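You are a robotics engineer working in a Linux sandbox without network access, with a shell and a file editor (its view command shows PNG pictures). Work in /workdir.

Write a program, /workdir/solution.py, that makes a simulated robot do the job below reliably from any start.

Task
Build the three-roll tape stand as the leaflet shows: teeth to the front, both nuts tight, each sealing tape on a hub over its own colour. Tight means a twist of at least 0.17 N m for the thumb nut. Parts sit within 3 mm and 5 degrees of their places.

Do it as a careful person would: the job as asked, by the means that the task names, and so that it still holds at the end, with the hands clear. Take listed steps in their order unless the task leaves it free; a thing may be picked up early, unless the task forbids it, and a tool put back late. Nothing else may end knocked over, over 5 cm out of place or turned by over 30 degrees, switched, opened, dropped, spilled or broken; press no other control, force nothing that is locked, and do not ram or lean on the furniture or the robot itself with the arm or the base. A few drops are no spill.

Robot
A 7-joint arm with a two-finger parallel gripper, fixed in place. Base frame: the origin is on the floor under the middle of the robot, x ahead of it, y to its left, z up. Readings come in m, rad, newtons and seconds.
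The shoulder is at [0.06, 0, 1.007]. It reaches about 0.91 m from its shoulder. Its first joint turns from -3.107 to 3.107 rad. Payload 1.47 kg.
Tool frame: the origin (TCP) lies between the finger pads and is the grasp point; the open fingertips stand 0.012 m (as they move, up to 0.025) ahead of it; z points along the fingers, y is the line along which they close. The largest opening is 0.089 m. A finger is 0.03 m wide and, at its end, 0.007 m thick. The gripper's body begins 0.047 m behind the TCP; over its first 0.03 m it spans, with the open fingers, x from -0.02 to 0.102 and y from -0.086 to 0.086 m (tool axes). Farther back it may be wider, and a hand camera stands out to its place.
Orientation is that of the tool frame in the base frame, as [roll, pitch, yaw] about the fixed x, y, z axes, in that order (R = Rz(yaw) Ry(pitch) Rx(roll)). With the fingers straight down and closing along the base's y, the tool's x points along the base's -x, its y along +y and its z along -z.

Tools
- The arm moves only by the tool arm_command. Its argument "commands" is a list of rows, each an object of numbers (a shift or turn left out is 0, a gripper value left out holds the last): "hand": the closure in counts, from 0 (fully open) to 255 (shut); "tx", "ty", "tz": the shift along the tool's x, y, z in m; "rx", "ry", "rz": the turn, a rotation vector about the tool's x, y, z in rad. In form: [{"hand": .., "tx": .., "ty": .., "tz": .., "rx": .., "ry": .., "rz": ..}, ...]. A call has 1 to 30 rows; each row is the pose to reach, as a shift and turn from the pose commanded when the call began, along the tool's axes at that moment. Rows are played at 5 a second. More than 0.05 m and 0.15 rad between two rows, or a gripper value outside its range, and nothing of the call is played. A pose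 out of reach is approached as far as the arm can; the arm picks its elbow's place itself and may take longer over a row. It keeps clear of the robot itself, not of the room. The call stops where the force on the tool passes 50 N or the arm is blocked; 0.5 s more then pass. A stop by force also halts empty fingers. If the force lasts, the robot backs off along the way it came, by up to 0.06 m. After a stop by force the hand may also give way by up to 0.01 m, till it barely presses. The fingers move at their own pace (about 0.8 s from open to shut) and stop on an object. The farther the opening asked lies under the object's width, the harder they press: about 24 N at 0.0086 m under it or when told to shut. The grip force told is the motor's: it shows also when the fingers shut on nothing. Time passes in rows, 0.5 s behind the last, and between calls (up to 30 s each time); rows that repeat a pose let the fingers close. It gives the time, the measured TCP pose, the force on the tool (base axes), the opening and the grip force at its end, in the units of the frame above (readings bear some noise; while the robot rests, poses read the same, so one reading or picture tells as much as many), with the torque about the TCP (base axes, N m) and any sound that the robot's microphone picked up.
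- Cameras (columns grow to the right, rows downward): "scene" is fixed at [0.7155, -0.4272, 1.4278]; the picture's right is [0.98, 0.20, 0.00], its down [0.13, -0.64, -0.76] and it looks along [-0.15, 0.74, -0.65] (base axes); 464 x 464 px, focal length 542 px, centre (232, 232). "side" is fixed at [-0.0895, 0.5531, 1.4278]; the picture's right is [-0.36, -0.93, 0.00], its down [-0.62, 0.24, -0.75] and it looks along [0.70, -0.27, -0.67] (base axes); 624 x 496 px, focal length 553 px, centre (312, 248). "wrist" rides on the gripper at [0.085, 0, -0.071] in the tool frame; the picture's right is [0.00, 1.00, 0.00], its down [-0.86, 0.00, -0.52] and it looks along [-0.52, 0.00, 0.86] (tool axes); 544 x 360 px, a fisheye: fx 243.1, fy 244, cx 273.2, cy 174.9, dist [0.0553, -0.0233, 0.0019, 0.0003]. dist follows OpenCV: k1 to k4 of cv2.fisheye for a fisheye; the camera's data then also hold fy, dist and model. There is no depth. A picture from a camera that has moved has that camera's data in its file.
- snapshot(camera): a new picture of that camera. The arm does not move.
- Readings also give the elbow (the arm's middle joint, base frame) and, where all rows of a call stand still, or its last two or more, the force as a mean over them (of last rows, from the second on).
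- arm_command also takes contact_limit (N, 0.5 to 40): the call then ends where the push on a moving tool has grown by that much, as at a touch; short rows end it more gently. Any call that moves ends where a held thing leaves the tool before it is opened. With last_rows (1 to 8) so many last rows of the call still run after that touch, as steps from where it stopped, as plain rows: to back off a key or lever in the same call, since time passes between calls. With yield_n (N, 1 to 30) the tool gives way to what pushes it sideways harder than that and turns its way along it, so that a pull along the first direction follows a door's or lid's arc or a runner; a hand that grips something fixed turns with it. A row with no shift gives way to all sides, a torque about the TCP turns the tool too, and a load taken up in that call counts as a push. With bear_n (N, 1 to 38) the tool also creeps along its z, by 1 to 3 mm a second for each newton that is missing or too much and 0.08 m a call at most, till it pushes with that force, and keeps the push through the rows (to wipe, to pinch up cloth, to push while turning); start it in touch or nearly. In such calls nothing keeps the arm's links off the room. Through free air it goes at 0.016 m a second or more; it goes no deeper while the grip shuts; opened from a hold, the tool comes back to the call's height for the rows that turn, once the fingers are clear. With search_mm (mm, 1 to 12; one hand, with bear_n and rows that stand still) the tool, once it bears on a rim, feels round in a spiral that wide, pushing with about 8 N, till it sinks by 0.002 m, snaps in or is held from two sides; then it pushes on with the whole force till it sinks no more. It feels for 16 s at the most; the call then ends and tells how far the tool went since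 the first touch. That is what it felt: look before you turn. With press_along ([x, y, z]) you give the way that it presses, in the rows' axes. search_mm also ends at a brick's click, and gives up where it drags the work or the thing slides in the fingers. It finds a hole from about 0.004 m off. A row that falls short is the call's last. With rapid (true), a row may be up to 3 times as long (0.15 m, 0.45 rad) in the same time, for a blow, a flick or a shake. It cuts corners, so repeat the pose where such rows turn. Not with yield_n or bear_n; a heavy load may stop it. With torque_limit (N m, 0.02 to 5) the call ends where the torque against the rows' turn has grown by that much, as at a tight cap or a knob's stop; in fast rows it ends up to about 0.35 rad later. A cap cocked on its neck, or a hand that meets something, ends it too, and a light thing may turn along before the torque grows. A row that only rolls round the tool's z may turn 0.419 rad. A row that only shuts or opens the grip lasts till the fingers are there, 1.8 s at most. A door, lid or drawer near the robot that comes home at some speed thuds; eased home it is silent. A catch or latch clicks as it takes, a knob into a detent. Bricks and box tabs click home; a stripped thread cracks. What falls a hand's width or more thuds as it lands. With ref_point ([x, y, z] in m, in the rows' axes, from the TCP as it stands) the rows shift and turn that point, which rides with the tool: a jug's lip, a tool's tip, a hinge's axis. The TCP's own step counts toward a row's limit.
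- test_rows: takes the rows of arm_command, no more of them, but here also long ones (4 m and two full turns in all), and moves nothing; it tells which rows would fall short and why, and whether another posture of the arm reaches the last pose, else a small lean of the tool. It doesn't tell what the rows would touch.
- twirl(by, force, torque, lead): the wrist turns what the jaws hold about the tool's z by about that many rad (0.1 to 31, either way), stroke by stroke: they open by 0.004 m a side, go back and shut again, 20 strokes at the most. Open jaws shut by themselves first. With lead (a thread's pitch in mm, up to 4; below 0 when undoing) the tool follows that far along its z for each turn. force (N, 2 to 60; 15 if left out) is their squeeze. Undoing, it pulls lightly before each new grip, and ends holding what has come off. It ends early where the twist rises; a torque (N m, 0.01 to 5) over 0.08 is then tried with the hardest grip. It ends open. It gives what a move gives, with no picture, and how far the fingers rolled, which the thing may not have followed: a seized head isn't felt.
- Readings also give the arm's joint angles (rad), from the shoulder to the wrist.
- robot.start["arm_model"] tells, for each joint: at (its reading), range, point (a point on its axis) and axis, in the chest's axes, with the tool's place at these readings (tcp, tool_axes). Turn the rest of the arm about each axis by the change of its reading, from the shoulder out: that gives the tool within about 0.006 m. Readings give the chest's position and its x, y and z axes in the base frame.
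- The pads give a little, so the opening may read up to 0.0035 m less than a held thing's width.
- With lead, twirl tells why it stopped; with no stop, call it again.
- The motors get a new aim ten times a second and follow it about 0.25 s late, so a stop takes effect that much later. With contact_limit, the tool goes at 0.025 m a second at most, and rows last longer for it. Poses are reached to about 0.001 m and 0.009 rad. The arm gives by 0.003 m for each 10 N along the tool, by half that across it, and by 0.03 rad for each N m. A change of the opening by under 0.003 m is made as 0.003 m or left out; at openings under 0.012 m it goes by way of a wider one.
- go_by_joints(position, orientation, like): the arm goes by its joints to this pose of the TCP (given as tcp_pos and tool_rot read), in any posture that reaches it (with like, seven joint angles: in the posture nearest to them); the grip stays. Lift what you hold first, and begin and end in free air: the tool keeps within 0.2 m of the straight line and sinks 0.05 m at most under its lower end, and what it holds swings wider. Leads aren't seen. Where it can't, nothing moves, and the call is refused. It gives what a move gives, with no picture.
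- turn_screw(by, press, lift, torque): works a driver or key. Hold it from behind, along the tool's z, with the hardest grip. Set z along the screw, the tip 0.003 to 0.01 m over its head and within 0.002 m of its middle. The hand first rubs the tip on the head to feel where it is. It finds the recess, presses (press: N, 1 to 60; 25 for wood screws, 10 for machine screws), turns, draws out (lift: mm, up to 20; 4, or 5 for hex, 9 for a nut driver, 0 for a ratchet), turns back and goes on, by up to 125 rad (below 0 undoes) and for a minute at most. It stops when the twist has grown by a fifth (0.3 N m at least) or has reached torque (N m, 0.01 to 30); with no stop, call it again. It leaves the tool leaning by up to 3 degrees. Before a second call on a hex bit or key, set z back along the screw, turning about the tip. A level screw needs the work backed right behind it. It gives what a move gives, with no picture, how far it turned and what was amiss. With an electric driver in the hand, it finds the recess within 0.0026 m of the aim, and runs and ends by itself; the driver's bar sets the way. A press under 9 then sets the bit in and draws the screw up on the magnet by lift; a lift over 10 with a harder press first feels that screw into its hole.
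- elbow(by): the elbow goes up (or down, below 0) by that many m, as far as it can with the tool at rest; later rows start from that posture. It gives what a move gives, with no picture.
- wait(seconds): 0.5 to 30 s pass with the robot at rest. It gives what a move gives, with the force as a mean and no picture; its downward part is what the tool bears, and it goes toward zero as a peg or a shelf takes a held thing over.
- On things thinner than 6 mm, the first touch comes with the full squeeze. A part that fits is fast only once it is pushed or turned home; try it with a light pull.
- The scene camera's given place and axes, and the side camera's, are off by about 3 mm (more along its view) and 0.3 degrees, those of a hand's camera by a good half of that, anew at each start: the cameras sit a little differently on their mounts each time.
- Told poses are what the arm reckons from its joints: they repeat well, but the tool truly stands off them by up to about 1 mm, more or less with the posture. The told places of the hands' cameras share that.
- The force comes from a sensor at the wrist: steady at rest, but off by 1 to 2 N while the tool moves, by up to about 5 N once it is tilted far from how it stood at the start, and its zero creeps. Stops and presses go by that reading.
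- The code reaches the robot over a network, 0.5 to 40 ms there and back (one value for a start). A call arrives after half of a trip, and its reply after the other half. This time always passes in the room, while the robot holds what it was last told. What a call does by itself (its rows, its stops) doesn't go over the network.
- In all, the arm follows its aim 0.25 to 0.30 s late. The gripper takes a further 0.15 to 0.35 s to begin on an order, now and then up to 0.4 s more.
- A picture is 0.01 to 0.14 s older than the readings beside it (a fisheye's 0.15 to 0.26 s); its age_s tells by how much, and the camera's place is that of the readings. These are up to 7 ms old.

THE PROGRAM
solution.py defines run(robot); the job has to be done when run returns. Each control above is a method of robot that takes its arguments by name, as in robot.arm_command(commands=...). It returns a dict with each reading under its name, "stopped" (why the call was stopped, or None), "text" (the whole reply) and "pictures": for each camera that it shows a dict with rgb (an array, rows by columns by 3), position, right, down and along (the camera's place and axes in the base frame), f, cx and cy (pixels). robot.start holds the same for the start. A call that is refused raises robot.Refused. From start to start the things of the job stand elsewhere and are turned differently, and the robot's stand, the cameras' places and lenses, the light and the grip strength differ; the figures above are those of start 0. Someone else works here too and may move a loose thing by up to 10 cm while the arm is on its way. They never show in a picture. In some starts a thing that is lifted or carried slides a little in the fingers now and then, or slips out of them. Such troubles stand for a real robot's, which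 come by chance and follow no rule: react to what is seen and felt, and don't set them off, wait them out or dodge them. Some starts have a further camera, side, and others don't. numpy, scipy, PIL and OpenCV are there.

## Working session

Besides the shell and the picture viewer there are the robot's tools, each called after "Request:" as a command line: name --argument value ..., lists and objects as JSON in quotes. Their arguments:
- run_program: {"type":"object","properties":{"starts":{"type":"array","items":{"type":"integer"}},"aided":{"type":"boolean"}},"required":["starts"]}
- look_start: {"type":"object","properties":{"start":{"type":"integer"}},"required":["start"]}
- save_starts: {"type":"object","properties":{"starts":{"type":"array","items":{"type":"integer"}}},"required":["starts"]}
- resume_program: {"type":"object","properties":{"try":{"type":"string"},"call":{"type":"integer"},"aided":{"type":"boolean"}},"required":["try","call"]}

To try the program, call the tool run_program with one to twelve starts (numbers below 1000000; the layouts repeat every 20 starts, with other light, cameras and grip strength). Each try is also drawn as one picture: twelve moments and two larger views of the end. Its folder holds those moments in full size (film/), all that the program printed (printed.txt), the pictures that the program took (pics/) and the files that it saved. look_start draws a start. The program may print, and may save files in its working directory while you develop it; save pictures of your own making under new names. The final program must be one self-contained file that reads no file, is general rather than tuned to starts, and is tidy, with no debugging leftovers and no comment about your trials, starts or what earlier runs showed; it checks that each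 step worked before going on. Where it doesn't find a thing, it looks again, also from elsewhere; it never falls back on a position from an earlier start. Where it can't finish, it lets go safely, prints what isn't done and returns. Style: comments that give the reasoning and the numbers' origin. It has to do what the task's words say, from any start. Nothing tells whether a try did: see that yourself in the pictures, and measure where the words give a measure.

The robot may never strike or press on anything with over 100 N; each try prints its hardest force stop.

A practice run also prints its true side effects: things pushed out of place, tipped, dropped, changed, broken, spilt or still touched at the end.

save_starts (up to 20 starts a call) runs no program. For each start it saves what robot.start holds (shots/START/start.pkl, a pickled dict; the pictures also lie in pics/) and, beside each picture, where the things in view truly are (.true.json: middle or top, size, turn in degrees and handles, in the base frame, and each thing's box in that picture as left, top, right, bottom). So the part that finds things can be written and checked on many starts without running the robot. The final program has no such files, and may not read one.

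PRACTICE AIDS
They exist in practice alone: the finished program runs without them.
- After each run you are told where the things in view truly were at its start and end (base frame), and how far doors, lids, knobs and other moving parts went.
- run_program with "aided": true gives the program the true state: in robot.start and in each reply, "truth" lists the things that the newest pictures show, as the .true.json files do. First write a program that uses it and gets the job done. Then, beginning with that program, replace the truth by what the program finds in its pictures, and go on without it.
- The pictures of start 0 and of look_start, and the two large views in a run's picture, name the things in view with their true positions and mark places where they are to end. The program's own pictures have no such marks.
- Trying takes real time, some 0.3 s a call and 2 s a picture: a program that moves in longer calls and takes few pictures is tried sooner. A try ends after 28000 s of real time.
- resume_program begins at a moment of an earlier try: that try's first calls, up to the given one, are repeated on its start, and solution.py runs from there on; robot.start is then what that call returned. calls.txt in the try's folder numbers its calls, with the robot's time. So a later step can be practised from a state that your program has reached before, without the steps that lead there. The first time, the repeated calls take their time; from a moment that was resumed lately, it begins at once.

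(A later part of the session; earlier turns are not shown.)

```bash
cd /workdir; cat src/c_vision.py src/d_arm.py
```

```text
# ---------------------------------------------------------------- seeing

class View:
    """A wrist picture. `mount` corrects the camera's told pose and is shared by all views."""

    def __init__(self, picture, tool, width, mount, heeded=None):
        self.picture, self.rgb = picture, picture["rgb"]
        self.smooth = cv2.GaussianBlur(self.rgb.astype(np.float32), (0, 0), 0.7)
        self.tool, self.width, self.mount = tool, width, mount
        self.fingers = fingers_shape(round(width), round(width), 1.5)
        self.heeded = np.ones(self.rgb.shape[:2], np.float32) if heeded is None else heeded
        self.told = frame(1000 * np.array(picture["position"]), [picture[k] for k in ("right", "down", "along")])
        self.focal = np.array([picture["f"], picture["fy"]])
        self.centre = np.array([picture["cx"], picture["cy"]]) - 0.5  # OpenCV counts from a pixel's middle
        self.dist = np.r_[np.asarray(picture["dist"])[::-1], 1.0]

    @property
    def camera(self):
        return self.told @ self.mount

    def project(self, points, camera=None):
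        """Pixels of points, by OpenCV's fisheye model."""
        local = place(inv(self.camera if camera is None else camera), points)
        radius = np.hypot(local[..., 0], local[..., 1]) + 1e-9
        angle = np.arctan2(radius, local[..., 2]).clip(max=1.5)
        scale = angle * np.polyval(self.dist, angle ** 2) / radius
        return self.centre + self.focal * local[..., :2] * scale[..., None]

    def in_frame(self, pixels):
        """Inside the lens's circle and above the gripper's body, which fills the last 45 rows."""
        rows = pixels[..., 1]
        return ((np.linalg.norm(pixels - self.centre, axis=-1) < 1.05 * self.focal[0])
                & (rows > 4) & (rows < len(self.rgb) - 48))

    def sees(self, points, others=()):
        """Which points are in the frame and hidden neither by the fingers nor by other parts."""
        seen = self.in_frame(self.project(points))
        for shape, pose in [(self.fingers, self.tool), *others]:
            back = inv(pose)
            seen[seen] = ~shape.hides(place(back, self.camera[:3, 3]), place(back, points[seen]))
        return seen

    def outline(self, shape, pose, others=()):
        """Points and tangents, in the shape's own frame, of its edges that show here."""
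        points, tangents = shape.outline(place(inv(pose), self.camera[:3, 3]))
        if shape.name == "pads":
            return points, tangents
        seen = self.sees(place(pose, points), others)
        columns, rows = self.project(place(pose, points[seen])).round().astype(int).T
        seen[seen] = self.heeded[rows, columns] > 0
        return points[seen], tangents[seen]

    def heeding(self, weights):
        return View(self.picture, self.tool, self.width, self.mount, weights)

    def without(self, others):
        """This view, but heedless of the edges that the other things account for."""
        view = self.heeding(self.heeded.copy())
        for shape, pose in others:
            points, tangents = self.outline(shape, pose, [other for other in others if other[1] is not pose])
            ends = self.project(place(pose, np.stack([points - 2.5 * tangents, points + 2.5 * tangents], 1)))
            cv2.polylines(view.heeded, list(ends.round().astype(np.int32)), False, 0, 2)
        return view

    def since(self, old):
        """This view, heeding next to nothing but what has changed since an old one from the same pose."""
        now, before = (np.log(view.smooth + 15) for view in (self, old))
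        now -= np.median(now - before, axis=(0, 1))
        near = np.ones((5, 5))  # the pose repeats to a pixel or two
        changed = np.maximum(now - cv2.dilate(before, near), cv2.erode(before, near) - now).max(2) > 0.12
        changed = cv2.morphologyEx(changed.astype(np.float32), cv2.MORPH_OPEN, np.ones((2, 2)))
        return self.heeding(cv2.dilate(changed, np.ones((9, 9))).clip(0.01))

    def sample(self, pixels, picture=None):
        pixels = pixels.astype(np.float32)
        return cv2.remap(self.smooth if picture is None else picture, pixels[..., 0], pixels[..., 1], cv2.INTER_CUBIC)

    def match(self, shape, pose, reach, others=()):
        """Looks across each visible model edge, `reach` pixels each way, for an edge in the picture.

        Returns the model points, the normals and pixels of what was found, and weights from 0 to 1.
        """
        points, tangents = self.outline(shape, pose, others)
        if not len(points):
            return points, np.zeros((0, 2)), np.zeros((0, 2)), np.zeros(0)
        pixels = self.project(place(pose, points))
        along = unit(self.project(place(pose, points + 0.1 * tangents)) - pixels)
        normals = along[:, ::-1] * (1, -1)
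        offsets = np.arange(-reach - 1, reach + 1.01, 0.25)
        across = pixels[:, None] + normals[:, None] * offsets[:, None]
        strips = [self.sample(across + k * along[:, None]) for k in (-1.2, 0, 1.2)]
        profile = np.mean(strips, 0)
        level = profile.mean(2)[:, 2:-2] + 25
        slope = np.linalg.norm(profile[:, 4:] - profile[:, :-4], axis=2)
        # An edge that merely crosses the model's changes the picture along it as well.
        drift = np.linalg.norm(strips[2] - strips[0], axis=2)[:, 2:-2] / 2.4
        contrast = (slope - drift).clip(0) / level * self.sample(across, self.heeded)[:, 2:-2].clip(0, 1)
        weight = (contrast ** 2 / (contrast ** 2 + 0.045 ** 2))[:, 1:-1]
        peak = (slope[:, 1:-1] >= slope[:, 2:]) & (slope[:, 1:-1] >= slope[:, :-2])
        offsets = offsets[3:-3]
        merit = peak * weight * (0.6 + contrast[:, 1:-1].clip(max=0.4)) * np.exp(-(offsets / reach) ** 2)
        i, best = np.arange(len(points)), merit.argmax(1)
        a, b, c = slope[i, best], slope[i, best + 1], slope[i, best + 2]
        found = offsets[best] + 0.125 * ((a - c) / np.minimum(a - 2 * b + c, -1e-6)).clip(-1, 1)
        return points, normals, pixels + normals * found[:, None], (peak * weight)[i, best]

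    def misses(self, pose, matches, camera=None):
        """How many pixels the matched model points lie beside their edges."""
        points, normals, found, _ = matches
        return ((self.project(place(pose, points), camera) - found) * normals).sum(1)

    def edges(self):
        """Each pixel's edge direction, as a complex number with the angle doubled; 0 to 1 in size."""
        tone = np.log(self.smooth.clip(0) + 25)
        dx, dy = (cv2.Sobel(tone, cv2.CV_32F, *order, scale=0.125) for order in ((1, 0), (0, 1)))
        edges = -((dx + 1j * dy) ** 2).sum(2) / ((dx * dx + dy * dy).sum(2) + 0.06 ** 2) * self.heeded
        return cv2.GaussianBlur(np.dstack([edges.real, edges.imag]), (0, 0), 1.5)

    def votes(self, points, directions):
        """Which points show; and how well the picture agrees with an edge through them in each direction."""
        seen = self.sees(points)
        column, row = self.project(points[seen]).round().astype(int).T
        rays = unit(place(inv(self.camera), points[seen])).astype(np.float32)
        ways = (directions @ self.camera[:3, :3]).astype(np.float32)
        # How the directions run in the picture; the lens is taken to keep angles, as it nearly does.
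        bend = (rays[:, 0] + 1j * rays[:, 1]) / (1 + rays[:, 2])
        runs = ways[:, :1] + 1j * ways[:, 1:2] - bend * (ways @ rays.T + ways[:, 2:])
        edges = self.edges[row, column].view(np.complex64)[:, 0]
        return seen, (edges * runs.conj() ** 2).real / (abs(runs) ** 2 + 0.05)

    def tint(self, points):
        """The summed colour, less its grey, at those of the points that show. Glare adds nothing to it."""
        points = points[self.sees(points)]
        if not len(points):
            return np.zeros(3)
        colours = self.sample(self.project(points)[None])[0]
        return (colours - colours.mean(1, keepdims=True)).sum(0)


@functools.lru_cache(maxsize=None)
def leans(shape):
    """The ways a shape can lie or lean, so far apart that some corner's height differs by 9 mm."""
    kept, profiles = [], np.full((1, len(shape.corners)), np.inf)
    grid = itertools.product(range(0, 181 // len(shape.flips), 2), [0] if shape.round else range(0, 360, 2))
    for lean in [*shape.lies, *(turn(Y, tilt * DEG) @ turn(Z, spin * DEG) for tilt, spin in grid)]:
        heights = (shape.corners - shape.corners.mean(0)) @ lean[2, :3]
        if np.ptp(heights) < 100 and abs(profiles - heights).max(1).min() > min(9, shape.radius / 4):
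            kept.append(lean)
            profiles = np.vstack([profiles, heights])
    return kept


# Directions in space, about 25 degrees apart; the first eight are level.
DIRECTIONS = np.array([place(turn(Z, yaw * DEG) @ turn(Y, -slope * DEG), X)
                       for slope, step, span in ((0, 22.5, 180), (28, 30, 360), (58, 45, 360), (90, 1, 1))
                       for yaw in np.arange(0, span, step)])


def evidence(views, points, directions, quorum):
    """How well the views agree on an edge through each point in each direction. Near views count most."""
    total = np.zeros((len(directions), len(points)), np.float32)
    weights, counts = np.full(len(points), 1e-9), np.zeros(len(points))
    for view in views:
        seen, votes = view.votes(points, directions)
        weight = 1 / ((points[seen] - view.camera[:3, 3]) ** 2).sum(1)
        total[:, seen] += weight * votes
        weights[seen] += weight
        counts += seen
    return total / weights * np.minimum(counts / quorum, 1)


def search(views, shape, lies, centre, radius, rise, cell, spins=None):
    """Yields poses of a shape, the likeliest first. It lies in one of the ways given, up to `rise` over `centre`.

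    The evidence for edges is gathered in a grid of cubic cells. For each lie and spin, that along
    the edges which show from above is then summed for all places at once.
    """
    size = int(shape.radius / cell) + 2
    half, storeys = int(radius / cell) + size, int(rise / cell) + 1
    side = 2 * half + 1
    # At an unknown height, one view can't tell a part from a chance likeness nearer or farther along its rays.
    directions, quorum = (DIRECTIONS, 3) if rise else (DIRECTIONS[:8], 1)
    templates = []
    for lie in lies:
        lie = shift(z=-shape.span(lie)[0]) @ lie
        outline, tangents = shape.outline(place(inv(lie), 1e5 * Z))
        upright = shape.round and abs(lie[2, 2]) > 0.999
        for spin in spins or ([SAME] if upright else yaws(min(2.2 * cell / shape.radius / DEG, 20))):
            rest = spin @ lie
            x, y, z = np.round(place(rest, outline) / cell).astype(int).T
            agree = abs(tangents @ rest[:3, :3].T @ directions.T)
            entries = np.column_stack([agree.argmax(1), (z * side + y + size) * side + x + size])
            templates.append((rest, np.unique(entries[agree.max(1) > 0.9], axis=0)))
    used = np.unique(np.concatenate([entries[:, 1] for _, entries in templates]) // side ** 2)
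    level = cell * np.array([(x, y, 0) for y in range(-half, half + 1) for x in range(-half, half + 1)])
    grid = np.zeros((len(directions), used.max() + storeys + 1, side * side), np.int16)
    for layer in np.unique(used[:, None] + np.arange(storeys)):
        grid[:, layer] = np.round(60 * evidence(views, centre + level + cell * layer * Z, directions, quorum))
    grid = grid.reshape(len(directions), -1)
    found = []
    for rest, entries in templates:
        score = np.zeros(storeys * side * side, np.int16)
        for direction, offset in entries.tolist():
            score += grid[direction, offset:offset + len(score)]
        score = score.reshape(storeys, side, side)[:, :-2 * size, :-2 * size]
        best = score.max(0)
        peaks = np.argwhere(best == cv2.dilate(best, np.ones((7, 7))))
        for y, x in peaks[np.argsort(-best[tuple(peaks.T)])[:300 // len(templates) + 3]]:
            step = cell * np.array([x + size - half, y + size - half, score[:, y, x].argmax()])
            found.append((best[y, x] / np.sqrt(len(entries)), shift(*centre + step) @ rest))
    return (pose for _, pose in sorted(found, key=lambda entry: -entry[0])[:3000])


def distinct(shape, poses, count):
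    """The first so many of the poses that differ by 10 mm or 20 degrees."""
    kept = []
    for pose in poses:
        offsets = (shape.offset(pose, other) for other in kept)
        if not any(np.linalg.norm(step) < 10 and angle < 20 * DEG for step, angle in offsets):
            kept.append(pose)
        if len(kept) == count:
            break
    return kept


def adjust(misses, weights, amounts, reach):
    """One robust Gauss-Newton step; the amounts are in units of their own uncertainty.

    Returns the new amounts and the support: the share of the visible edges that the pictures bear out.
    """
    now, ones = misses(amounts), np.eye(len(amounts))
    slopes = np.column_stack([(misses(amounts + 1e-3 * e) - now) / 1e-3 for e in ones])
    step = np.zeros(len(amounts))
    for _ in range(6):
        # Cauchy weights; neighbouring samples err alike, so each counts as good to a pixel only.
        trust = weights / (1 + ((now + slopes @ step) / (0.3 * reach)) ** 2)
        step = -np.linalg.solve(slopes.T @ (slopes * trust[:, None]) + ones, slopes.T @ (now * trust) + amounts)
    return amounts + step, np.mean(weights * np.exp(-((now + slopes @ step) / 0.9) ** 2))


def refine(views, shape, pose, spread, others=(), reaches=(4, 2.5, 1.5, 1.5), axes=None):
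    """Fits a pose to the edges in the views, and returns it with its support.

    `spread` says how far the given pose may be off (mm and rad, 0 for not at all) along and about
    the axes of the pose `axes`; these are the base frame's, at the part's origin, if left out.
    """
    axes = spot(pose) if axes is None else axes
    spread = np.asarray(spread, float)
    free = np.eye(6)[spread > 0] * spread
    amounts, support = np.zeros(len(free)), 0.0

    def moved(by):
        return axes @ nudge(by @ free) @ inv(axes) @ pose

    def misses(by):
        return np.concatenate([view.misses(moved(by), match) for view, match in zip(views, matches)])

    for reach in reaches:
        matches = [view.match(shape, moved(amounts), reach, others) for view in views]
        weights = np.concatenate([match[3] for match in matches])
        if len(weights) < 15:
            return pose, 0.0
        amounts, support = adjust(misses, weights, amounts, reach)
    return moved(amounts), support * len(weights) / (len(weights) + 8 * len(views))  # a few edges prove little


def shortlist(views, shape, poses, spread, others, reach=4):
    """Refines all the poses roughly, and the best four with their lookalikes finely. Returns poses and supports."""
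    rough = [refine(views, shape, pose, spread, others, (reach, 4, 2.5)) for pose in poses]
    return [refine(views, shape, pose @ alike, spread, others)
            for pose, _ in sorted(rough, key=lambda fit: -fit[1])[:4] for alike in shape.lookalikes]


def best_of(views, shape, poses, spread, others):
    return max(shortlist(views, shape, poses, spread, others), key=lambda fit: fit[1])


def calibrate(views, base):
    """Finds how the camera truly sits on the gripper from views of the base and of the finger pads.

    Sets the views' shared mount, and returns the base's pose and its support.
    """
    mount = views[0].mount
    seen = [refine([view], BASE, base, (5, 5, 3, 0.01, 0.01, 0.03), reaches=(7, 5, 3, 2, 1.5))[0] for view in views]
    on_base = [view.match(BASE, pose, 1.5) for view, pose in zip(views, seen)]
    # How far off may be: the mount, the base (the desk is level), and in each view the told
    # pose of the tool and the fingers, which have play along their closing line.
    spread = np.array([(2, 2, 2, 0.004, 0.004, 0.004), (10, 10, 10, 0, 0, 0.05)]
                      + [(0.3, 0.3, 0.3, 0.0005, 0.0005, 0.0005), (0, 0.6, 0, 0, 0, 0)] * len(views))
    amounts = np.zeros(np.count_nonzero(spread))

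    def unpack(by):
        steps = spread.copy()
        steps[spread > 0] *= by
        return [nudge(step) for step in steps]

    def misses(by):
        seat, moved, *errors = unpack(by)
        return np.concatenate(
            [view.misses(base @ moved, match, view.tool @ error @ inv(view.tool) @ view.told @ seat)
             for view, match, error in zip(views, on_base, errors[::2])]
            + [view.misses(view.tool @ play, match, view.told @ seat)
               for view, match, play in zip(views, on_pads, errors[1::2])])

    for reach in (8, 5, 3, 2, 1.5, 1.5):
        on_pads = [view.match(pads_shape(view.width), view.tool @ play, reach)
                   for view, play in zip(views, unpack(amounts)[3::2])]
        weights = np.concatenate([match[3] for match in on_base + on_pads])
        amounts, support = adjust(misses, weights, amounts, reach)
        mount[:] = unpack(amounts)[0]
    return base @ unpack(amounts)[1], support

# ---------------------------------------------------------------- the arm

class Arm:
    """The robot's controls in mm, and a model of its joints to choose postures by."""

    def __init__(self, robot, clearance):
        self.robot, self.clearance = robot, clearance  # the latter tells how far points are from all things
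        model = robot.start["arm_model"]
        chest = frame(1000 * np.array(robot.start["chest position"]), robot.start["chest axes"])
        self.at, self.limits = np.array(model["at"]), np.array(model["range"])
        self.limits[3, 0] = 0.2  # the robot keeps its elbow bent by 0.3 rad or so
        self.pivots = place(chest, 1000 * np.array(model["point"]))
        self.axes = unit(np.array(model["axis"])) @ chest[:3, :3].T
        self.modelled = chest @ frame(1000 * np.array(model["tcp"]), model["tool_axes"])
        self.shoulder = self.pivots[0]
        self.mount = np.eye(4)
        self.read(robot.start)

    def read(self, reply):
        self.pose = shift(*1000 * np.array(reply["tcp_pos"]))
        self.pose[:3, :3] = Rotation.from_euler("xyz", reply["tool_rot"]).as_matrix()
        self.aim = self.pose
        self.width = 1000 * reply["width"]
        self.force, self.torque = np.array(reply["ft_force"]), np.array(reply["wrist_torque"])
        self.joints = np.array(reply["joint angles"])
        self.stopped = reply["stopped"]
        return reply

    def reckon(self, joints):
        """The tool's pose at these joint angles, how each joint shifts and turns it, and the joints' places."""
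        pose, axes, pivots = np.eye(4), [], []
        for angle, pivot, axis in zip(joints - self.at, self.pivots, self.axes):
            axes.append(pose[:3, :3] @ axis)
            pivots.append(place(pose, pivot))
            pose = pose @ shift(*pivot) @ turn(axis, angle) @ shift(*-pivot)
        pose = pose @ self.modelled
        return pose, np.hstack([np.cross(axes, pose[:3, 3] - pivots), axes]).T, pivots

    def solve(self, goal, joints):
        """Joint angles near the given ones that reach the goal; the third, the elbow's swivel, stays."""
        scale = np.repeat((1 / 300, 1), 3)  # a turn counts as its sweep at a forearm's length
        for _ in range(25):
            pose, slopes, _ = self.reckon(joints)
            miss = (gap(pose, goal).reshape(2, 3) @ pose[:3, :3].T).ravel() * scale
            if np.linalg.norm(miss) < 2e-3:
                return (joints + np.pi) % (2 * np.pi) - np.pi
            slopes = slopes * scale[:, None] * (1, 1, 0, 1, 1, 1, 1)
            step = slopes.T @ np.linalg.solve(slopes @ slopes.T + 1e-3 * np.eye(6), miss)
            joints = joints + step / max(1, abs(step).max() / 0.6)
        return None

    def strain(self, joints):
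        """Grows near the joints' ends, as the elbow leaves its place on top, and as the wrist straightens."""
        if joints is None:
            return np.inf
        room = np.minimum(joints - self.limits[:, 0], self.limits[:, 1] - joints)
        if room.min() < 0.1:
            return np.inf
        return (12 * ((0.7 - room).clip(0) ** 2).sum() + joints[2] ** 2 + 0.1 * joints[4] ** 2
                + 6 * max(0.5 - abs(joints[5]), 0) ** 2)

    def posture(self, goal, then=(), near=False, bound=np.inf):
        """The easiest joint angles at the goal, from which the poses `then` follow; and their strain.

        With `near`, the way from the present angles counts as well. A strain over `bound` is of no interest.
        """
        azimuth = self.azimuth(goal)
        # The fingers and the wrist, 250 mm behind them, have to keep off the robot's own column.
        if min(self.reach(pose @ shift(z=-back)) for pose in (goal, *then) for back in (0, 250)) < 190:
            return None, np.inf
        twists = (0, -1.5, 1.5) if goal[2, 2] > -0.8 else (0,)
        seeds = [np.array([azimuth - swivel / 2, 0.2, swivel, 1.3, twist, 1.0, azimuth - heading(goal)])
                 for swivel in (0, -0.5, 0.5, -1.0, 1.0) for twist in twists]
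        best, least = None, bound
        for seed in seeds + near * [self.joints]:
            if seed[2] ** 2 > least:
                continue
            chain = [self.solve(goal, seed)]
            for pose in then:
                if chain[-1] is not None:
                    joints = self.solve(pose, chain[-1])
                    chain.append(joints if joints is None or abs(joints - chain[-1]).max() < 1.5 else None)
            strain = max(map(self.strain, chain))
            if strain < least:
                # The housing at the end of the forearm stands 70 to 90 mm off the sixth joint's middle.
                strain += max(100 - self.clearance([self.reckon(joints)[2][5] for joints in chain]), 0) ** 2 / 25
                strain += near * 0.05 * ((chain[0] - self.joints) ** 2).sum()
            if strain < least:
                best, least = chain[0], strain
        return best, np.inf if best is None else least

    def azimuth(self, pose):
        return np.arctan2(*(pose[:3, 3] - self.shoulder)[1::-1])

    def reach(self, pose):
        return np.linalg.norm((pose[:3, 3] - self.shoulder)[:2])

    def stages(self, goal, end, count, aloft):
        """Poses and joint angles on the straight line to the goal, turned as the joints turn them."""
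        origin = self.pose[:3, 3]
        for share in np.arange(1, count) / count:
            like = self.joints + share * (end - self.joints)
            swung = self.reckon(like)[0]
            for stage in map(aloft, (shift(*origin + share * (goal[:3, 3] - origin) - swung[:3, 3]) @ swung, swung)):
                joints = self.solve(stage, like)
                if self.strain(joints) < np.inf and abs(joints - like).max() < 0.8:  # else the wrist flips over
                    yield stage, joints
                    break
        yield goal, end

    def travel(self, goal, then, aloft):
        """Goes by the joints, in stages so short that the tool keeps near the straight line.

        `aloft` raises a pose clear of all things; the tool may sink 12 mm under that as it tilts.
        """
        end, _ = self.posture(goal, then, near=True)
        if end is None:
            raise Trouble("a pose is out of reach")

        def true(first, second, share):
            pose = self.reckon(first[1] + share * (second[1] - first[1]))[0]
            on_line = first[0] + share * (second[0] - first[0])
            return (np.linalg.norm((pose - on_line)[:3, 3]) < 25 and (aloft(pose) - pose)[2, 3] < 12
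                    and abs(second[1] - first[1]).max() < 3)  # so that a straight move turns the same way round

        for count in (1, 2, 3, 4, 6, 9):
            stages = [(self.pose, self.joints), *self.stages(goal, end, count, aloft)]
            if all(true(*pair, share) for pair in zip(stages, stages[1:]) for share in (0.25, 0.5, 0.75)):
                break
        for stage, joints in stages[1:]:
            if not self.swing(stage, joints):
                self.move(stage)
            if self.stopped:
                raise Trouble(f"the arm was stopped on its way: {self.stopped}")

    def swing(self, goal, joints):
        try:
            return self.read(self.robot.go_by_joints(
                position=(goal[:3, 3] / 1000).tolist(), like=joints.tolist(),
                orientation=Rotation.from_matrix(goal[:3, :3]).as_euler("xyz").tolist()))
        except self.robot.Refused:
            return None

    def anchor(self):
        """Commands the pose that the tool truly has; after a push or a drag the two are up to 10 mm apart."""
        self.swing(self.pose, self.joints)

    def play(self, poses, opening=None, **options):
        """Plays one row for each pose."""
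        rows = []
        for pose in poses:
            step = gap(self.aim, pose) / np.repeat((1000, 1), 3)
            rows.append(dict(zip(("tx", "ty", "tz", "rx", "ry", "rz"), step.round(4).tolist())))
            if opening is not None:
                rows[-1]["hand"] = round(np.clip(255 * (1 - opening / 89.5), 0, 255))
        reply = self.read(self.robot.arm_command(commands=rows, **options))
        # Rows count from the pose commanded, which the motors only meet to 1 mm and 0.009 rad.
        off = gap(poses[-1], self.pose)
        if not self.stopped and np.linalg.norm(off[:3]) < 1.5 and np.linalg.norm(off[3:]) < 0.012:
            self.aim = poses[-1]
        return reply

    def line(self, goal, pace):
        step = gap(self.aim, goal)
        n = int(max(np.linalg.norm(step[:3]) / pace, np.linalg.norm(step[3:]) / 0.1)) + 1
        return [self.aim @ nudge(step * k / n) for k in range(1, n + 1)]

    def move(self, goal, pace=25.0, opening=None, within=6.0):
        """Goes straight to the goal, `pace` mm a row."""
        for _ in range(2):
            poses = self.line(goal, pace) + [goal]
            for first in range(0, len(poses), 30):
                self.play(poses[first:first + 30], opening)
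                if self.stopped:
                    raise Trouble(f"the arm was stopped: {self.stopped}")
            if np.linalg.norm(gap(goal, self.pose)[:3]) < within:
                return
            self.anchor()
        raise Trouble("the arm fell short")

    def feel(self, goal, limit=4.0):
        """Goes slowly toward the goal till something pushes back. Returns the mm that were left.

        The force reads 1 to 2 N off while the tool moves, so only a touch that recurs counts.
        """
        left, zero, way = np.inf, self.force, unit(goal[:3, 3] - self.pose[:3, 3])
        for _ in range(5):
            self.play((self.line(goal, 3.0) + [goal])[:30], contact_limit=limit)
            before, left = left, np.linalg.norm(goal[:3, 3] - self.pose[:3, 3])
            if left < 1.5 or before - left < 1.5 or (zero - self.force) @ way > limit:
                break
        return left

    def jaws(self, opening):
        self.play([self.aim], opening)

    def rest(self):
        """Waits half a second for fresh readings."""
        aim = self.aim
        self.read(self.robot.wait(seconds=0.5))
        self.aim = aim

    def look(self):
        self.rest()  # a picture is up to 0.26 s old
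        return View(self.robot.snapshot(camera="wrist")["pictures"]["wrist"], self.pose, self.width, self.mount)
```

```bash
cd /workdir; cat src/e_job.py src/f_grasps.py
```

```text
# ---------------------------------------------------------------- knowing where things are

class Part:
    def __init__(self, shape, pose, lost=False):
        self.shape, self.pose = shape, pose
        self.lost = lost      # it has to be searched for
        self.plain = 0.33     # the least support that confirms it; a part that is absent gets up to 0.25
        self.failures = 0     # tries to take it that came to nothing
        self.decoys = []      # poses where it seemed to be, but wasn't
        self.strayed = False  # it was found off its place, so it may be in the way
        self.fast = False     # the nuts hold it to the base, so it can't have gone anywhere
        self.tight = False


def spun(shape, pose):
    """The same attitude; a round part is spun about its axis so that its y is level."""
    return pose @ turn(Z, np.arctan2(-pose[2, 1], -pose[2, 0])) if shape.round else pose


def levelled(shape, pose):
    """The pose tipped into the nearest attitude in which the part can rest on a level top."""
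    pose = spun(shape, pose)
    ups = [pose[:3, :3] @ lie[2, :3] for lie in (*shape.lies, SAME, DOWN, ROLLED, inv(ROLLED))]
    up = max(ups, key=lambda up: up[2])
    middle = shift(*place(pose, shape.corners.mean(0)))
    return middle @ turn(unit(np.cross(up, Z)), np.arccos(min(up[2], 1))) @ inv(middle) @ pose


def sits(shape, pose, seat):
    """Inside the task's 3 mm and 5 degrees by what the camera may err; and fully down."""
    step, angle = shape.offset(seat, pose)
    return np.linalg.norm(step) < 2.6 and abs(step[2]) < 2 and angle < 3.5 * DEG


class Bench:
    """The things on the desk, and the looks that keep their poses up to date."""

    def __init__(self, robot):
        self.arm = Arm(robot, self.clearance)
        self.parts, self.base, self.holder, self.leaflet = [], None, None, None
        self.held, self.grip = None, None  # the part in the fingers, and its pose in the tool frame
        self.desk = DESK
        self.panorama = []                 # the first views of the whole desk

    def of(self, shape):
        return [part for part in self.parts if part.shape is shape]

    def others(self, *parts):
        return [(other.shape, other.pose) for other in self.parts if other not in parts and not other.lost]

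    def clearance(self, points, *but):
        return min((shape.clearance(place(inv(pose), points)) for shape, pose in self.others(*but)), default=np.inf)

    def riders(self, carrier):
        """The parts that lie on the base or on a holder."""
        if carrier.shape not in STANDING:
            return []
        return [part for part in self.parts if part.shape not in STANDING and part is not self.held and not part.lost
                and carrier.shape.clearance(place(inv(carrier.pose), [[*part.pose[:2, 3], self.desk + 2]])) < 0]

    def update(self, part, pose):
        for rider in self.riders(part):
            rider.pose = pose @ inv(part.pose) @ rider.pose
        part.pose, part.lost = pose, False

    # ------------------------------------------------------------ moving about

    def aloft(self, tool, load=np.inf):
        """The pose straight above, 25 mm clear of everything and of the finished stand's 90 mm.

        `load` is the height of the foot of a part that is yet to be taken there.
        """
        hand = hand_shape(18, 89)
        tops = [part.shape.span(part.pose)[1] for part in self.parts if part not in (self.held, self.leaflet)]
        top = self.desk + np.clip(max(tops, default=0) - self.desk, 90, 125)  # nothing stands taller than a plate on end
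        lowest = min(hand.span(tool)[0], self.held.shape.span(tool @ self.grip)[0] if self.held else load)
        tool = shift(z=max(top + 25 - lowest, 0)) @ tool
        while self.leaflet and separation(hand, tool, LEAFLET, self.leaflet.pose) < 10:
            tool = shift(z=20) @ tool  # the leaflet leans back, so there is more room higher up
        return tool

    def rise(self):
        if self.aloft(self.arm.pose)[2, 3] > self.arm.pose[2, 3] + 3:
            self.arm.move(self.aloft(self.arm.aim), within=25)

    def go(self, goal, then=(), opening=None):
        """Up, across and down to the goal, in a posture from which the poses `then` can follow."""
        self.rise()
        self.arm.travel(self.aloft(goal), [goal, *then], self.aloft)
        self.arm.move(goal, opening=opening)

    def look(self):
        view = self.arm.look()
        if self.held:
            self.held.pose = view.tool @ self.grip
        return view

    def look_at(self, point, yaw, lean, distance, opening=89):
        """A view of the point, shifted in or out if the arm needs it. `yaw` counts from outward."""
        arm = self.arm
        outward = shift(*point) @ turn(Z, arm.azimuth(shift(*point)))
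        for shifted in np.arange(0, 400, 40) * (1 if arm.reach(outward) < 500 else -1):
            tool = self.aloft(outward @ shift(shifted) @ turn(Z, yaw * DEG) @ DOWN
                              @ turn(Y, lean * DEG) @ shift(15, 0, -distance))
            if arm.posture(tool)[1] < 6:
                break
        self.go(tool, opening=None if self.held else opening)
        return self.look()

    def circle(self, pose, distance=110):
        """Three views of a place from all round."""
        return [self.look_at((*pose[:2, 3], self.desk + 30), yaw, lean, distance, opening)
                for yaw, lean, opening in ((-115, 8, 89), (0, 31, 50), (115, 8, 89))]

    def overview(self, again):
        """Views of all the desk within reach, from about the height where the arm starts."""
        views = []
        for azimuth in (-20, 35, 70) if again else (-40, 10, 55):
            point = place(shift(*self.arm.shoulder[:2], self.desk) @ turn(Z, azimuth * DEG), (600 - 50 * again) * X)
            views.append(self.look_at(point, 0, 33, 370))
        return views

    def changes(self):
        """Takes the first views of the whole desk again, to heed only what is new in them."""
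        views = []
        for old in self.panorama:
            self.go(old.tool, opening=None if self.held else 89)
            views.append(self.look().since(old))
        return views

    # ------------------------------------------------------------ finding

    def whole(self, carrier):
        """A standing thing and its riders as one shape, and the other things."""
        riders = self.riders(carrier)
        shape = Shape(carrier.shape.name, lookalikes=carrier.shape.lookalikes[1:]).add(carrier.shape)
        for rider in riders:
            shape.add(rider.shape, inv(carrier.pose) @ rider.pose)
        return shape if riders else carrier.shape, self.others(carrier, *riders)

    def spy_standing(self, part, views, centre, radius):
        """Searches the views for a thing that stands on the desk, among the edges of no known thing."""
        shape, others = self.whole(part)
        views = [view.without(others) for view in views]
        poses = search(views, shape, [SAME], np.array([*centre[:2, 3], self.desk]), radius, 0, 2.5)
        return best_of(views, shape, distinct(shape, poses, 8), (4, 4, 1, 0, 0, 0.05), others)

    def spy(self, part, views, centre, radius):
        """Like spy_standing, but a part may lie or lean on anything up to the plates' tops."""
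        if part.shape in STANDING:
            return self.spy_standing(part, views, centre, radius)
        shape, others = part.shape, self.others(part)
        views = [view.without(others) for view in views]
        cell = np.clip(shape.radius / 6, 3, 4)
        poses = search(views, shape, leans(shape), np.array([*centre[:2, 3], self.desk]), radius, 68, cell)
        poses = (pose for pose in poses if sum(view.in_frame(view.project(pose[:3, 3])) for view in views) > 1)
        # What seems afloat may rest on another lost part, so the very likeliest of those are tried too.
        poses = (pose for rank, pose in enumerate(poses) if self.credit(part, pose, 9) > (0 if rank < 30 else 0.9))
        fits = []
        for pose, support in shortlist(views, shape, [part.pose, *distinct(shape, poses, 40)],
                                       (4, 4, 4, 0.1, 0.1, 0.1), others, 7):
            # A free fit is often 10 degrees off, and with its two more freedoms it scores a little too well.
            level, borne = refine(views, shape, levelled(shape, pose), (2, 2, 2, 0, 0, 0.05), others)
            fits += [(level, borne * self.credit(part, level, 3)),
                     (pose, 0.87 * support * self.credit(part, pose, 4, leaning=True))]
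        pose, support = max(fits, key=lambda fit: fit[1])
        return spun(shape, pose), support

    def fits_in(self, part, pose, margin, *but):
        """Whether the part would keep this margin from the desk and from other things."""
        return part.shape.span(pose)[0] - self.desk > min(margin, -1) and all(
            separation(part.shape, pose, shape, at) > margin for shape, at in self.others(part, *but))

    def credit(self, part, pose, slack, leaning=False):
        """How far to believe in a pose: not at all inside a thing, far off or at a decoy; less if nothing bears it."""
        # Slots, holes and cores are modelled as solid, so an overlap with what has them proves nothing.
        hollow = [self.base, self.holder, *self.of(RACK), *self.of({HUB: TAPE, TAPE: HUB}.get(part.shape))]
        # The bright core of a bare tape looks like a hub's flange, so it counts among a hub's decoys.
        decoys = part.decoys + [tape.pose for tape in self.of(TAPE) if part.shape is HUB]
        if (self.clearance([pose[:3, 3]], part, self.leaflet) > 180 or not self.fits_in(part, pose, -slack, *hollow)
                or any(np.linalg.norm((pose - at)[:3, 3]) < 10 for at in decoys)):
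            return 0.0
        gaps = [separation(part.shape, pose, shape, at) for shape, at in self.others(part)]
        return 1.0 if min(gaps + (not leaning) * [part.shape.span(pose)[0] - self.desk]) < slack else 0.65

    def stays(self, part, views):
        """Whether the views show the part at its pose, and no worse than at any pose a little off."""
        if part.fast:
            return True
        others, shape = self.others(part), part.shape
        _, support = refine(views, shape, part.pose, (0.5, 0.5, 0.5, 0, 0, 0.004), others, (2.5, 1.5, 1.5))
        fits = [refine(views, shape, shift(z=height) @ part.pose, (2, 2, 2, 0.04, 0.04, 0.04), others, (6, 4, 2.5, 1.5))
                for height in (0, 4, 8)]
        pose, best = max(fits, key=lambda fit: fit[1])
        part.lost = best < part.plain or (support < 0.85 * best and not sits(shape, pose, part.pose))
        return not part.lost

    def review(self, views, centre):
        """Checks the things round a place, since one that fell or was moved may have taken others with it."""
        near = [part for part in self.parts if not part.lost and part is not self.leaflet and part is not self.held
                and apart(part.pose, centre) < 50 + part.shape.radius]
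        for part in sorted(near, key=lambda part: part.shape not in STANDING):
            if part.shape not in STANDING:
                self.stays(part, views)
            elif not self.refit(part, views, 3):
                pose, support = self.spy_standing(part, views, part.pose, 120)
                if support > part.plain:
                    self.update(part, pose)

    def find(self, part):
        """Searches round where the part was last, then all over the desk; only a close look counts.

        A weak find is taken only after the search elsewhere has brought nothing better.
        """
        last, decoys = part.pose, part.decoys
        guess, finds = last, []
        for attempt in range(7):
            views = self.circle(guess)
            if part.shape not in STANDING:
                self.review(views, guess)
                if attempt == 0 and self.credit(part, last, 4) and self.stays(part, views):
                    return views
            pose, support = self.spy(part, views, guess, 100 if attempt else 160)
            if apart(pose, guess) < 70 or support < 0.25:
                finds.append((support + 0.15 * (support > 0.2 and apart(pose, last) < 3), support, pose, views))
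                merit, support, best, views = max(finds, key=lambda find: find[0])
                if merit > max(0.45 - 0.05 * len(finds), 0.27):
                    part.plain, part.decoys = min(0.33, 0.6 * support), decoys  # it may show but faintly in this light
                    self.update(part, best)
                    part.strayed = True
                    return views
                part.decoys = part.decoys + [pose]
                views = self.changes() if len(finds) % 2 else self.overview(True)
                pose, _ = self.spy(part, views, last, 300)
            guess = pose
        part.decoys = []
        raise Trouble(f"the {part.shape.name} is nowhere to be seen")

    def refit(self, part, views, spread=2.0):
        """Follows a resting part from its last pose, if the views bear it out there."""
        pose, support = refine(views, part.shape, part.pose, (spread, spread, 1.0, 0, 0, spread / 100),
                               self.others(part), (6, 4, 2.5, 1.5, 1.5) if spread > 2 else (3, 2, 1.5))
        if support > part.plain:
            self.update(part, pose)
        return support > part.plain

    def track(self, part, views, spread=2.0):
        if not self.refit(part, views, spread):
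            part.lost = True
            raise Trouble(f"the {part.shape.name} is not where it was")

    def survey(self):
        """Finds the base, calibrates the camera on it, then finds the holders with their parts, and the nuts."""
        self.panorama = self.overview(False)
        views = list(self.panorama)
        self.base = Part(BASE, self.nowhere())
        close = self.discover(self.base, [], views, shift(*self.arm.shoulder) @ shift(300), 650)
        self.base.pose, _ = calibrate(close, self.base.pose)
        self.desk = self.base.pose[2, 3]
        patch = np.array(list(itertools.product((-7, 0, 7), AXLE_Y + np.array([-9, 0, 9]), [BASE_TOP])))
        patches = [sum(view.tint(place(self.base.pose @ shift(x), patch)) for view in close) for x in BAYS]
        views += close
        for holder, places in STATIONS:
            station = Part(holder, self.nowhere())
            parts = [Part(shape, station.pose @ pose) for shape, pose in places]
            close = self.discover(station, parts, views, self.base.pose, 450)
            for part in parts:
                poses = [part.pose @ alike for alike in part.shape.lookalikes]
                part.pose, support = best_of(close, part.shape, poses, (2, 2, 1, 0, 0, 0.02), self.others(part))
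                part.lost = support < part.plain
            views += close
        self.holder = self.of(HOLDER)[0]
        self.note_leaflet(views)
        for _ in range(2):
            nut = Part(NUT, self.base.pose)
            nut.pose, support = self.spy_standing(nut, views, self.base.pose, 400)
            nut.lost = support < nut.plain
            self.parts.append(nut)
        return patches, views

    def note_leaflet(self, views):
        """Adds the leaflet, which faces the robot, as an obstacle if it stands near the base."""
        leaflet = Part(LEAFLET, self.base.pose)
        facing = [turn(Z, self.arm.azimuth(leaflet.pose) + angle * DEG) for angle in range(-160, -19, 2)]
        poses = search(views, LEAFLET, [SAME], leaflet.pose[:3, 3], 300, 0, 3.0, facing)
        # Its long level edges leave its place along them open.
        poses = [pose @ shift(x) for pose in distinct(LEAFLET, poses, 20) for x in (-12, 0, 12)]
        leaflet.pose, support = best_of(views, LEAFLET, poses, (8, 8, 1, 0, 0, 0.03), self.others())
        if support > 0.3:
            self.leaflet = leaflet
            self.parts.append(leaflet)

    def nowhere(self):
        """A place for things that are yet to be found: behind the robot."""
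        return shift(-1000, 0, self.desk)

    def discover(self, carrier, riders, views, centre, radius):
        """Finds a thing that stands on the desk, with the parts on it. Returns the close views that confirm it."""
        self.parts += [carrier, *riders]
        for again in (False, True):
            if again:
                views += self.overview(True)
            pose, _ = self.spy_standing(carrier, views, centre, radius)
            close = self.circle(pose)
            shape, others = self.whole(carrier)
            pose, support = best_of(close, shape, [pose], (5, 5, 3, 0, 0, 0.05), others)
            if support > 0.25:
                self.update(carrier, pose)
                return close
        raise Trouble(f"the {carrier.shape.name} is nowhere to be seen")


# ---------------------------------------------------------------- how each part is handled

Grasp = namedtuple("Grasp", "cost pose width opening")  # the tool's pose in the part's frame
Way = namedtuple("Way", "grasp start end")              # the part's poses as taken and as put

# fitting: grasps that serve at its seat. turning: any others, to lay it down in one of the `rests`.
# looks: heights over the seat, the first for the approach. fall: from how high it drops in by itself,
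# or 0 if it has to be guided all the way. release: how far the fingers have room to open there.
Handling = namedtuple("Handling", "fitting turning rests looks fall release")


def pinch(cost, at, lean, width, inset, play=14):
    """Pads that take a thing `width` thick at the origin of `at`, closing along that frame's y.

    The camera's side faces its x and rises with `lean`. The origin lies `inset` mm inside the
    pads: from the side edge away from the camera (15 is the middle), and from their tip.
    """
    pose = at @ DOWN @ turn(Y, lean * DEG) @ shift(15 - inset[0], 0, inset[1] - tip_reach(width))
    return Grasp(cost, pose, width, width + play)


def all_round(shape, at, width):
    """Grasps from every direction about one closing line; shallow ones cost more."""
    grasps = [pinch(1 - min(side, 30 - side, tip) / 12, at @ face, lean, width, (side, tip), 9)
              for face in ([SAME] if shape.round else [SAME, ABOUT]) for lean in range(0, 360, 15)
              for side, tip in ((15, 12), (8, 8), (22, 8), (15, 5), (3.5, 3.5), (26.5, 3.5))]
    return [grasp for grasp in grasps if separation(BODY, grasp.pose, shape, SAME) > 5]


def handlings():
    across = turn(Z, np.pi / 2)
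    # A pad is 30 mm wide and so is a bay: between the plates, only the corner of a leaning pad has room.
    plate = [pinch(abs(lean) / 20, shift(0, 2, 42) @ across @ face, lean, 12, (15, 14))
             for face in (SAME, ABOUT) for lean in (0, 12, 24, 45, 58)]
    rod = [pinch(cost + abs(x) / 42, inv(TIPPED) @ shift(x), lean, 8, inset, 12) for x in BAYS
           for cost, lean, inset in ((0, 45, (7.5, 7.5)), (1.2, 45, (4.2, 4.2)), (1.4, 15, (7, 4.2)))]
    bar = [pinch(cost, shift(z=4) @ face, lean, 20, inset) for face in (SAME, ABOUT)
           for cost, lean, inset in ((0, 25, (11, 4.8)), (0.6, 0, (15, 2.5)), (1.5, 45, (2, 2)))]
    nut = [pinch(0, SAME, 0, 24, (15, 4), 16)]
    # A hub is taken by its flange, since the barrel has to enter the tape's core.
    hub = [pinch(abs(lean - 30) / 30 + (12 - depth) / 8, shift(z=12.75), lean, 31,
                 (depth * np.sin(lean * DEG) + (1 if lean > 0 else 29), depth * np.cos(lean * DEG)))
           for lean in (30, 45, 60, -30) for depth in (12, 7)]
    # A roll turns by a right angle in the hand, which can lean 60 degrees one way and, for the
    # camera, 30 the other. The pads' corner that ends lowest goes 9 mm past the roll's axis.
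    roll = [pinch((17 - height) / -10 + 1, shift(9, 0, height), 60, 58, (30, 0), 12) for height in (7, 10, 13, 16)]
    # A tape that stands on its rim in a tight place is taken by its faces, outside the hub's flange.
    faces = [pinch(1.5, inv(TIPPED) @ shift(z=29) @ across @ face, lean, 24, (15, tip), 9)
             for face in (SAME, ABOUT) for lean in (0, 25) for tip in (10, 6)]
    on_end = [ROLLED, inv(ROLLED)]
    aslant = [turn(X, side * 46 * DEG) for side in (-1, 1)]  # a bar on its side falls flat from there
    return {
        PLATE: Handling(plate, all_round(PLATE, shift(0, 2, 30) @ across, 12)
                        + all_round(PLATE, shift(0, 9, 28) @ ROLLED @ turn(Y, np.pi / 2), 56),
                        [SAME, *on_end, TIPPED, inv(TIPPED)], (45, 14, 11), 0, 12),
        ROD: Handling(rod, [grasp for x in (-50, -25, 0, 25, 50) for grasp in
                            (pinch(abs(x) / 30 + (12 - tip) / 10, inv(TIPPED) @ shift(x), lean, 8, (15, tip))
                             for lean in (0, 25) for tip in (12, 5.5, 2))],
                      [TIPPED], (45, 28, 19), 12.5, 8),
        BAR: Handling(bar, all_round(BAR, shift(z=4), 20) + all_round(BAR, shift(0, 3, 4) @ ROLLED, 8),
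                      [SAME, *aslant], (50, 25, 22), 0, 7),
        NUT: Handling(nut, all_round(NUT, SAME, 24), [SAME, TIPPED], (40, 12, 9), 0, 10),
        HUB: Handling(hub, all_round(HUB, shift(z=-2), 24) + all_round(HUB, shift(z=12.75), 31),
                      [HUB.lies[1], SAME], (55, 38, 27), 17, 9),
        TAPE: Handling([], all_round(TAPE, SAME, 58) + faces, [SAME, TIPPED], (), 0, 10),
        ROLL: Handling(roll, all_round(ROLL, SAME, 58) + faces, [SAME, TIPPED], (55, 40, 22), 16, 8),
    }
```

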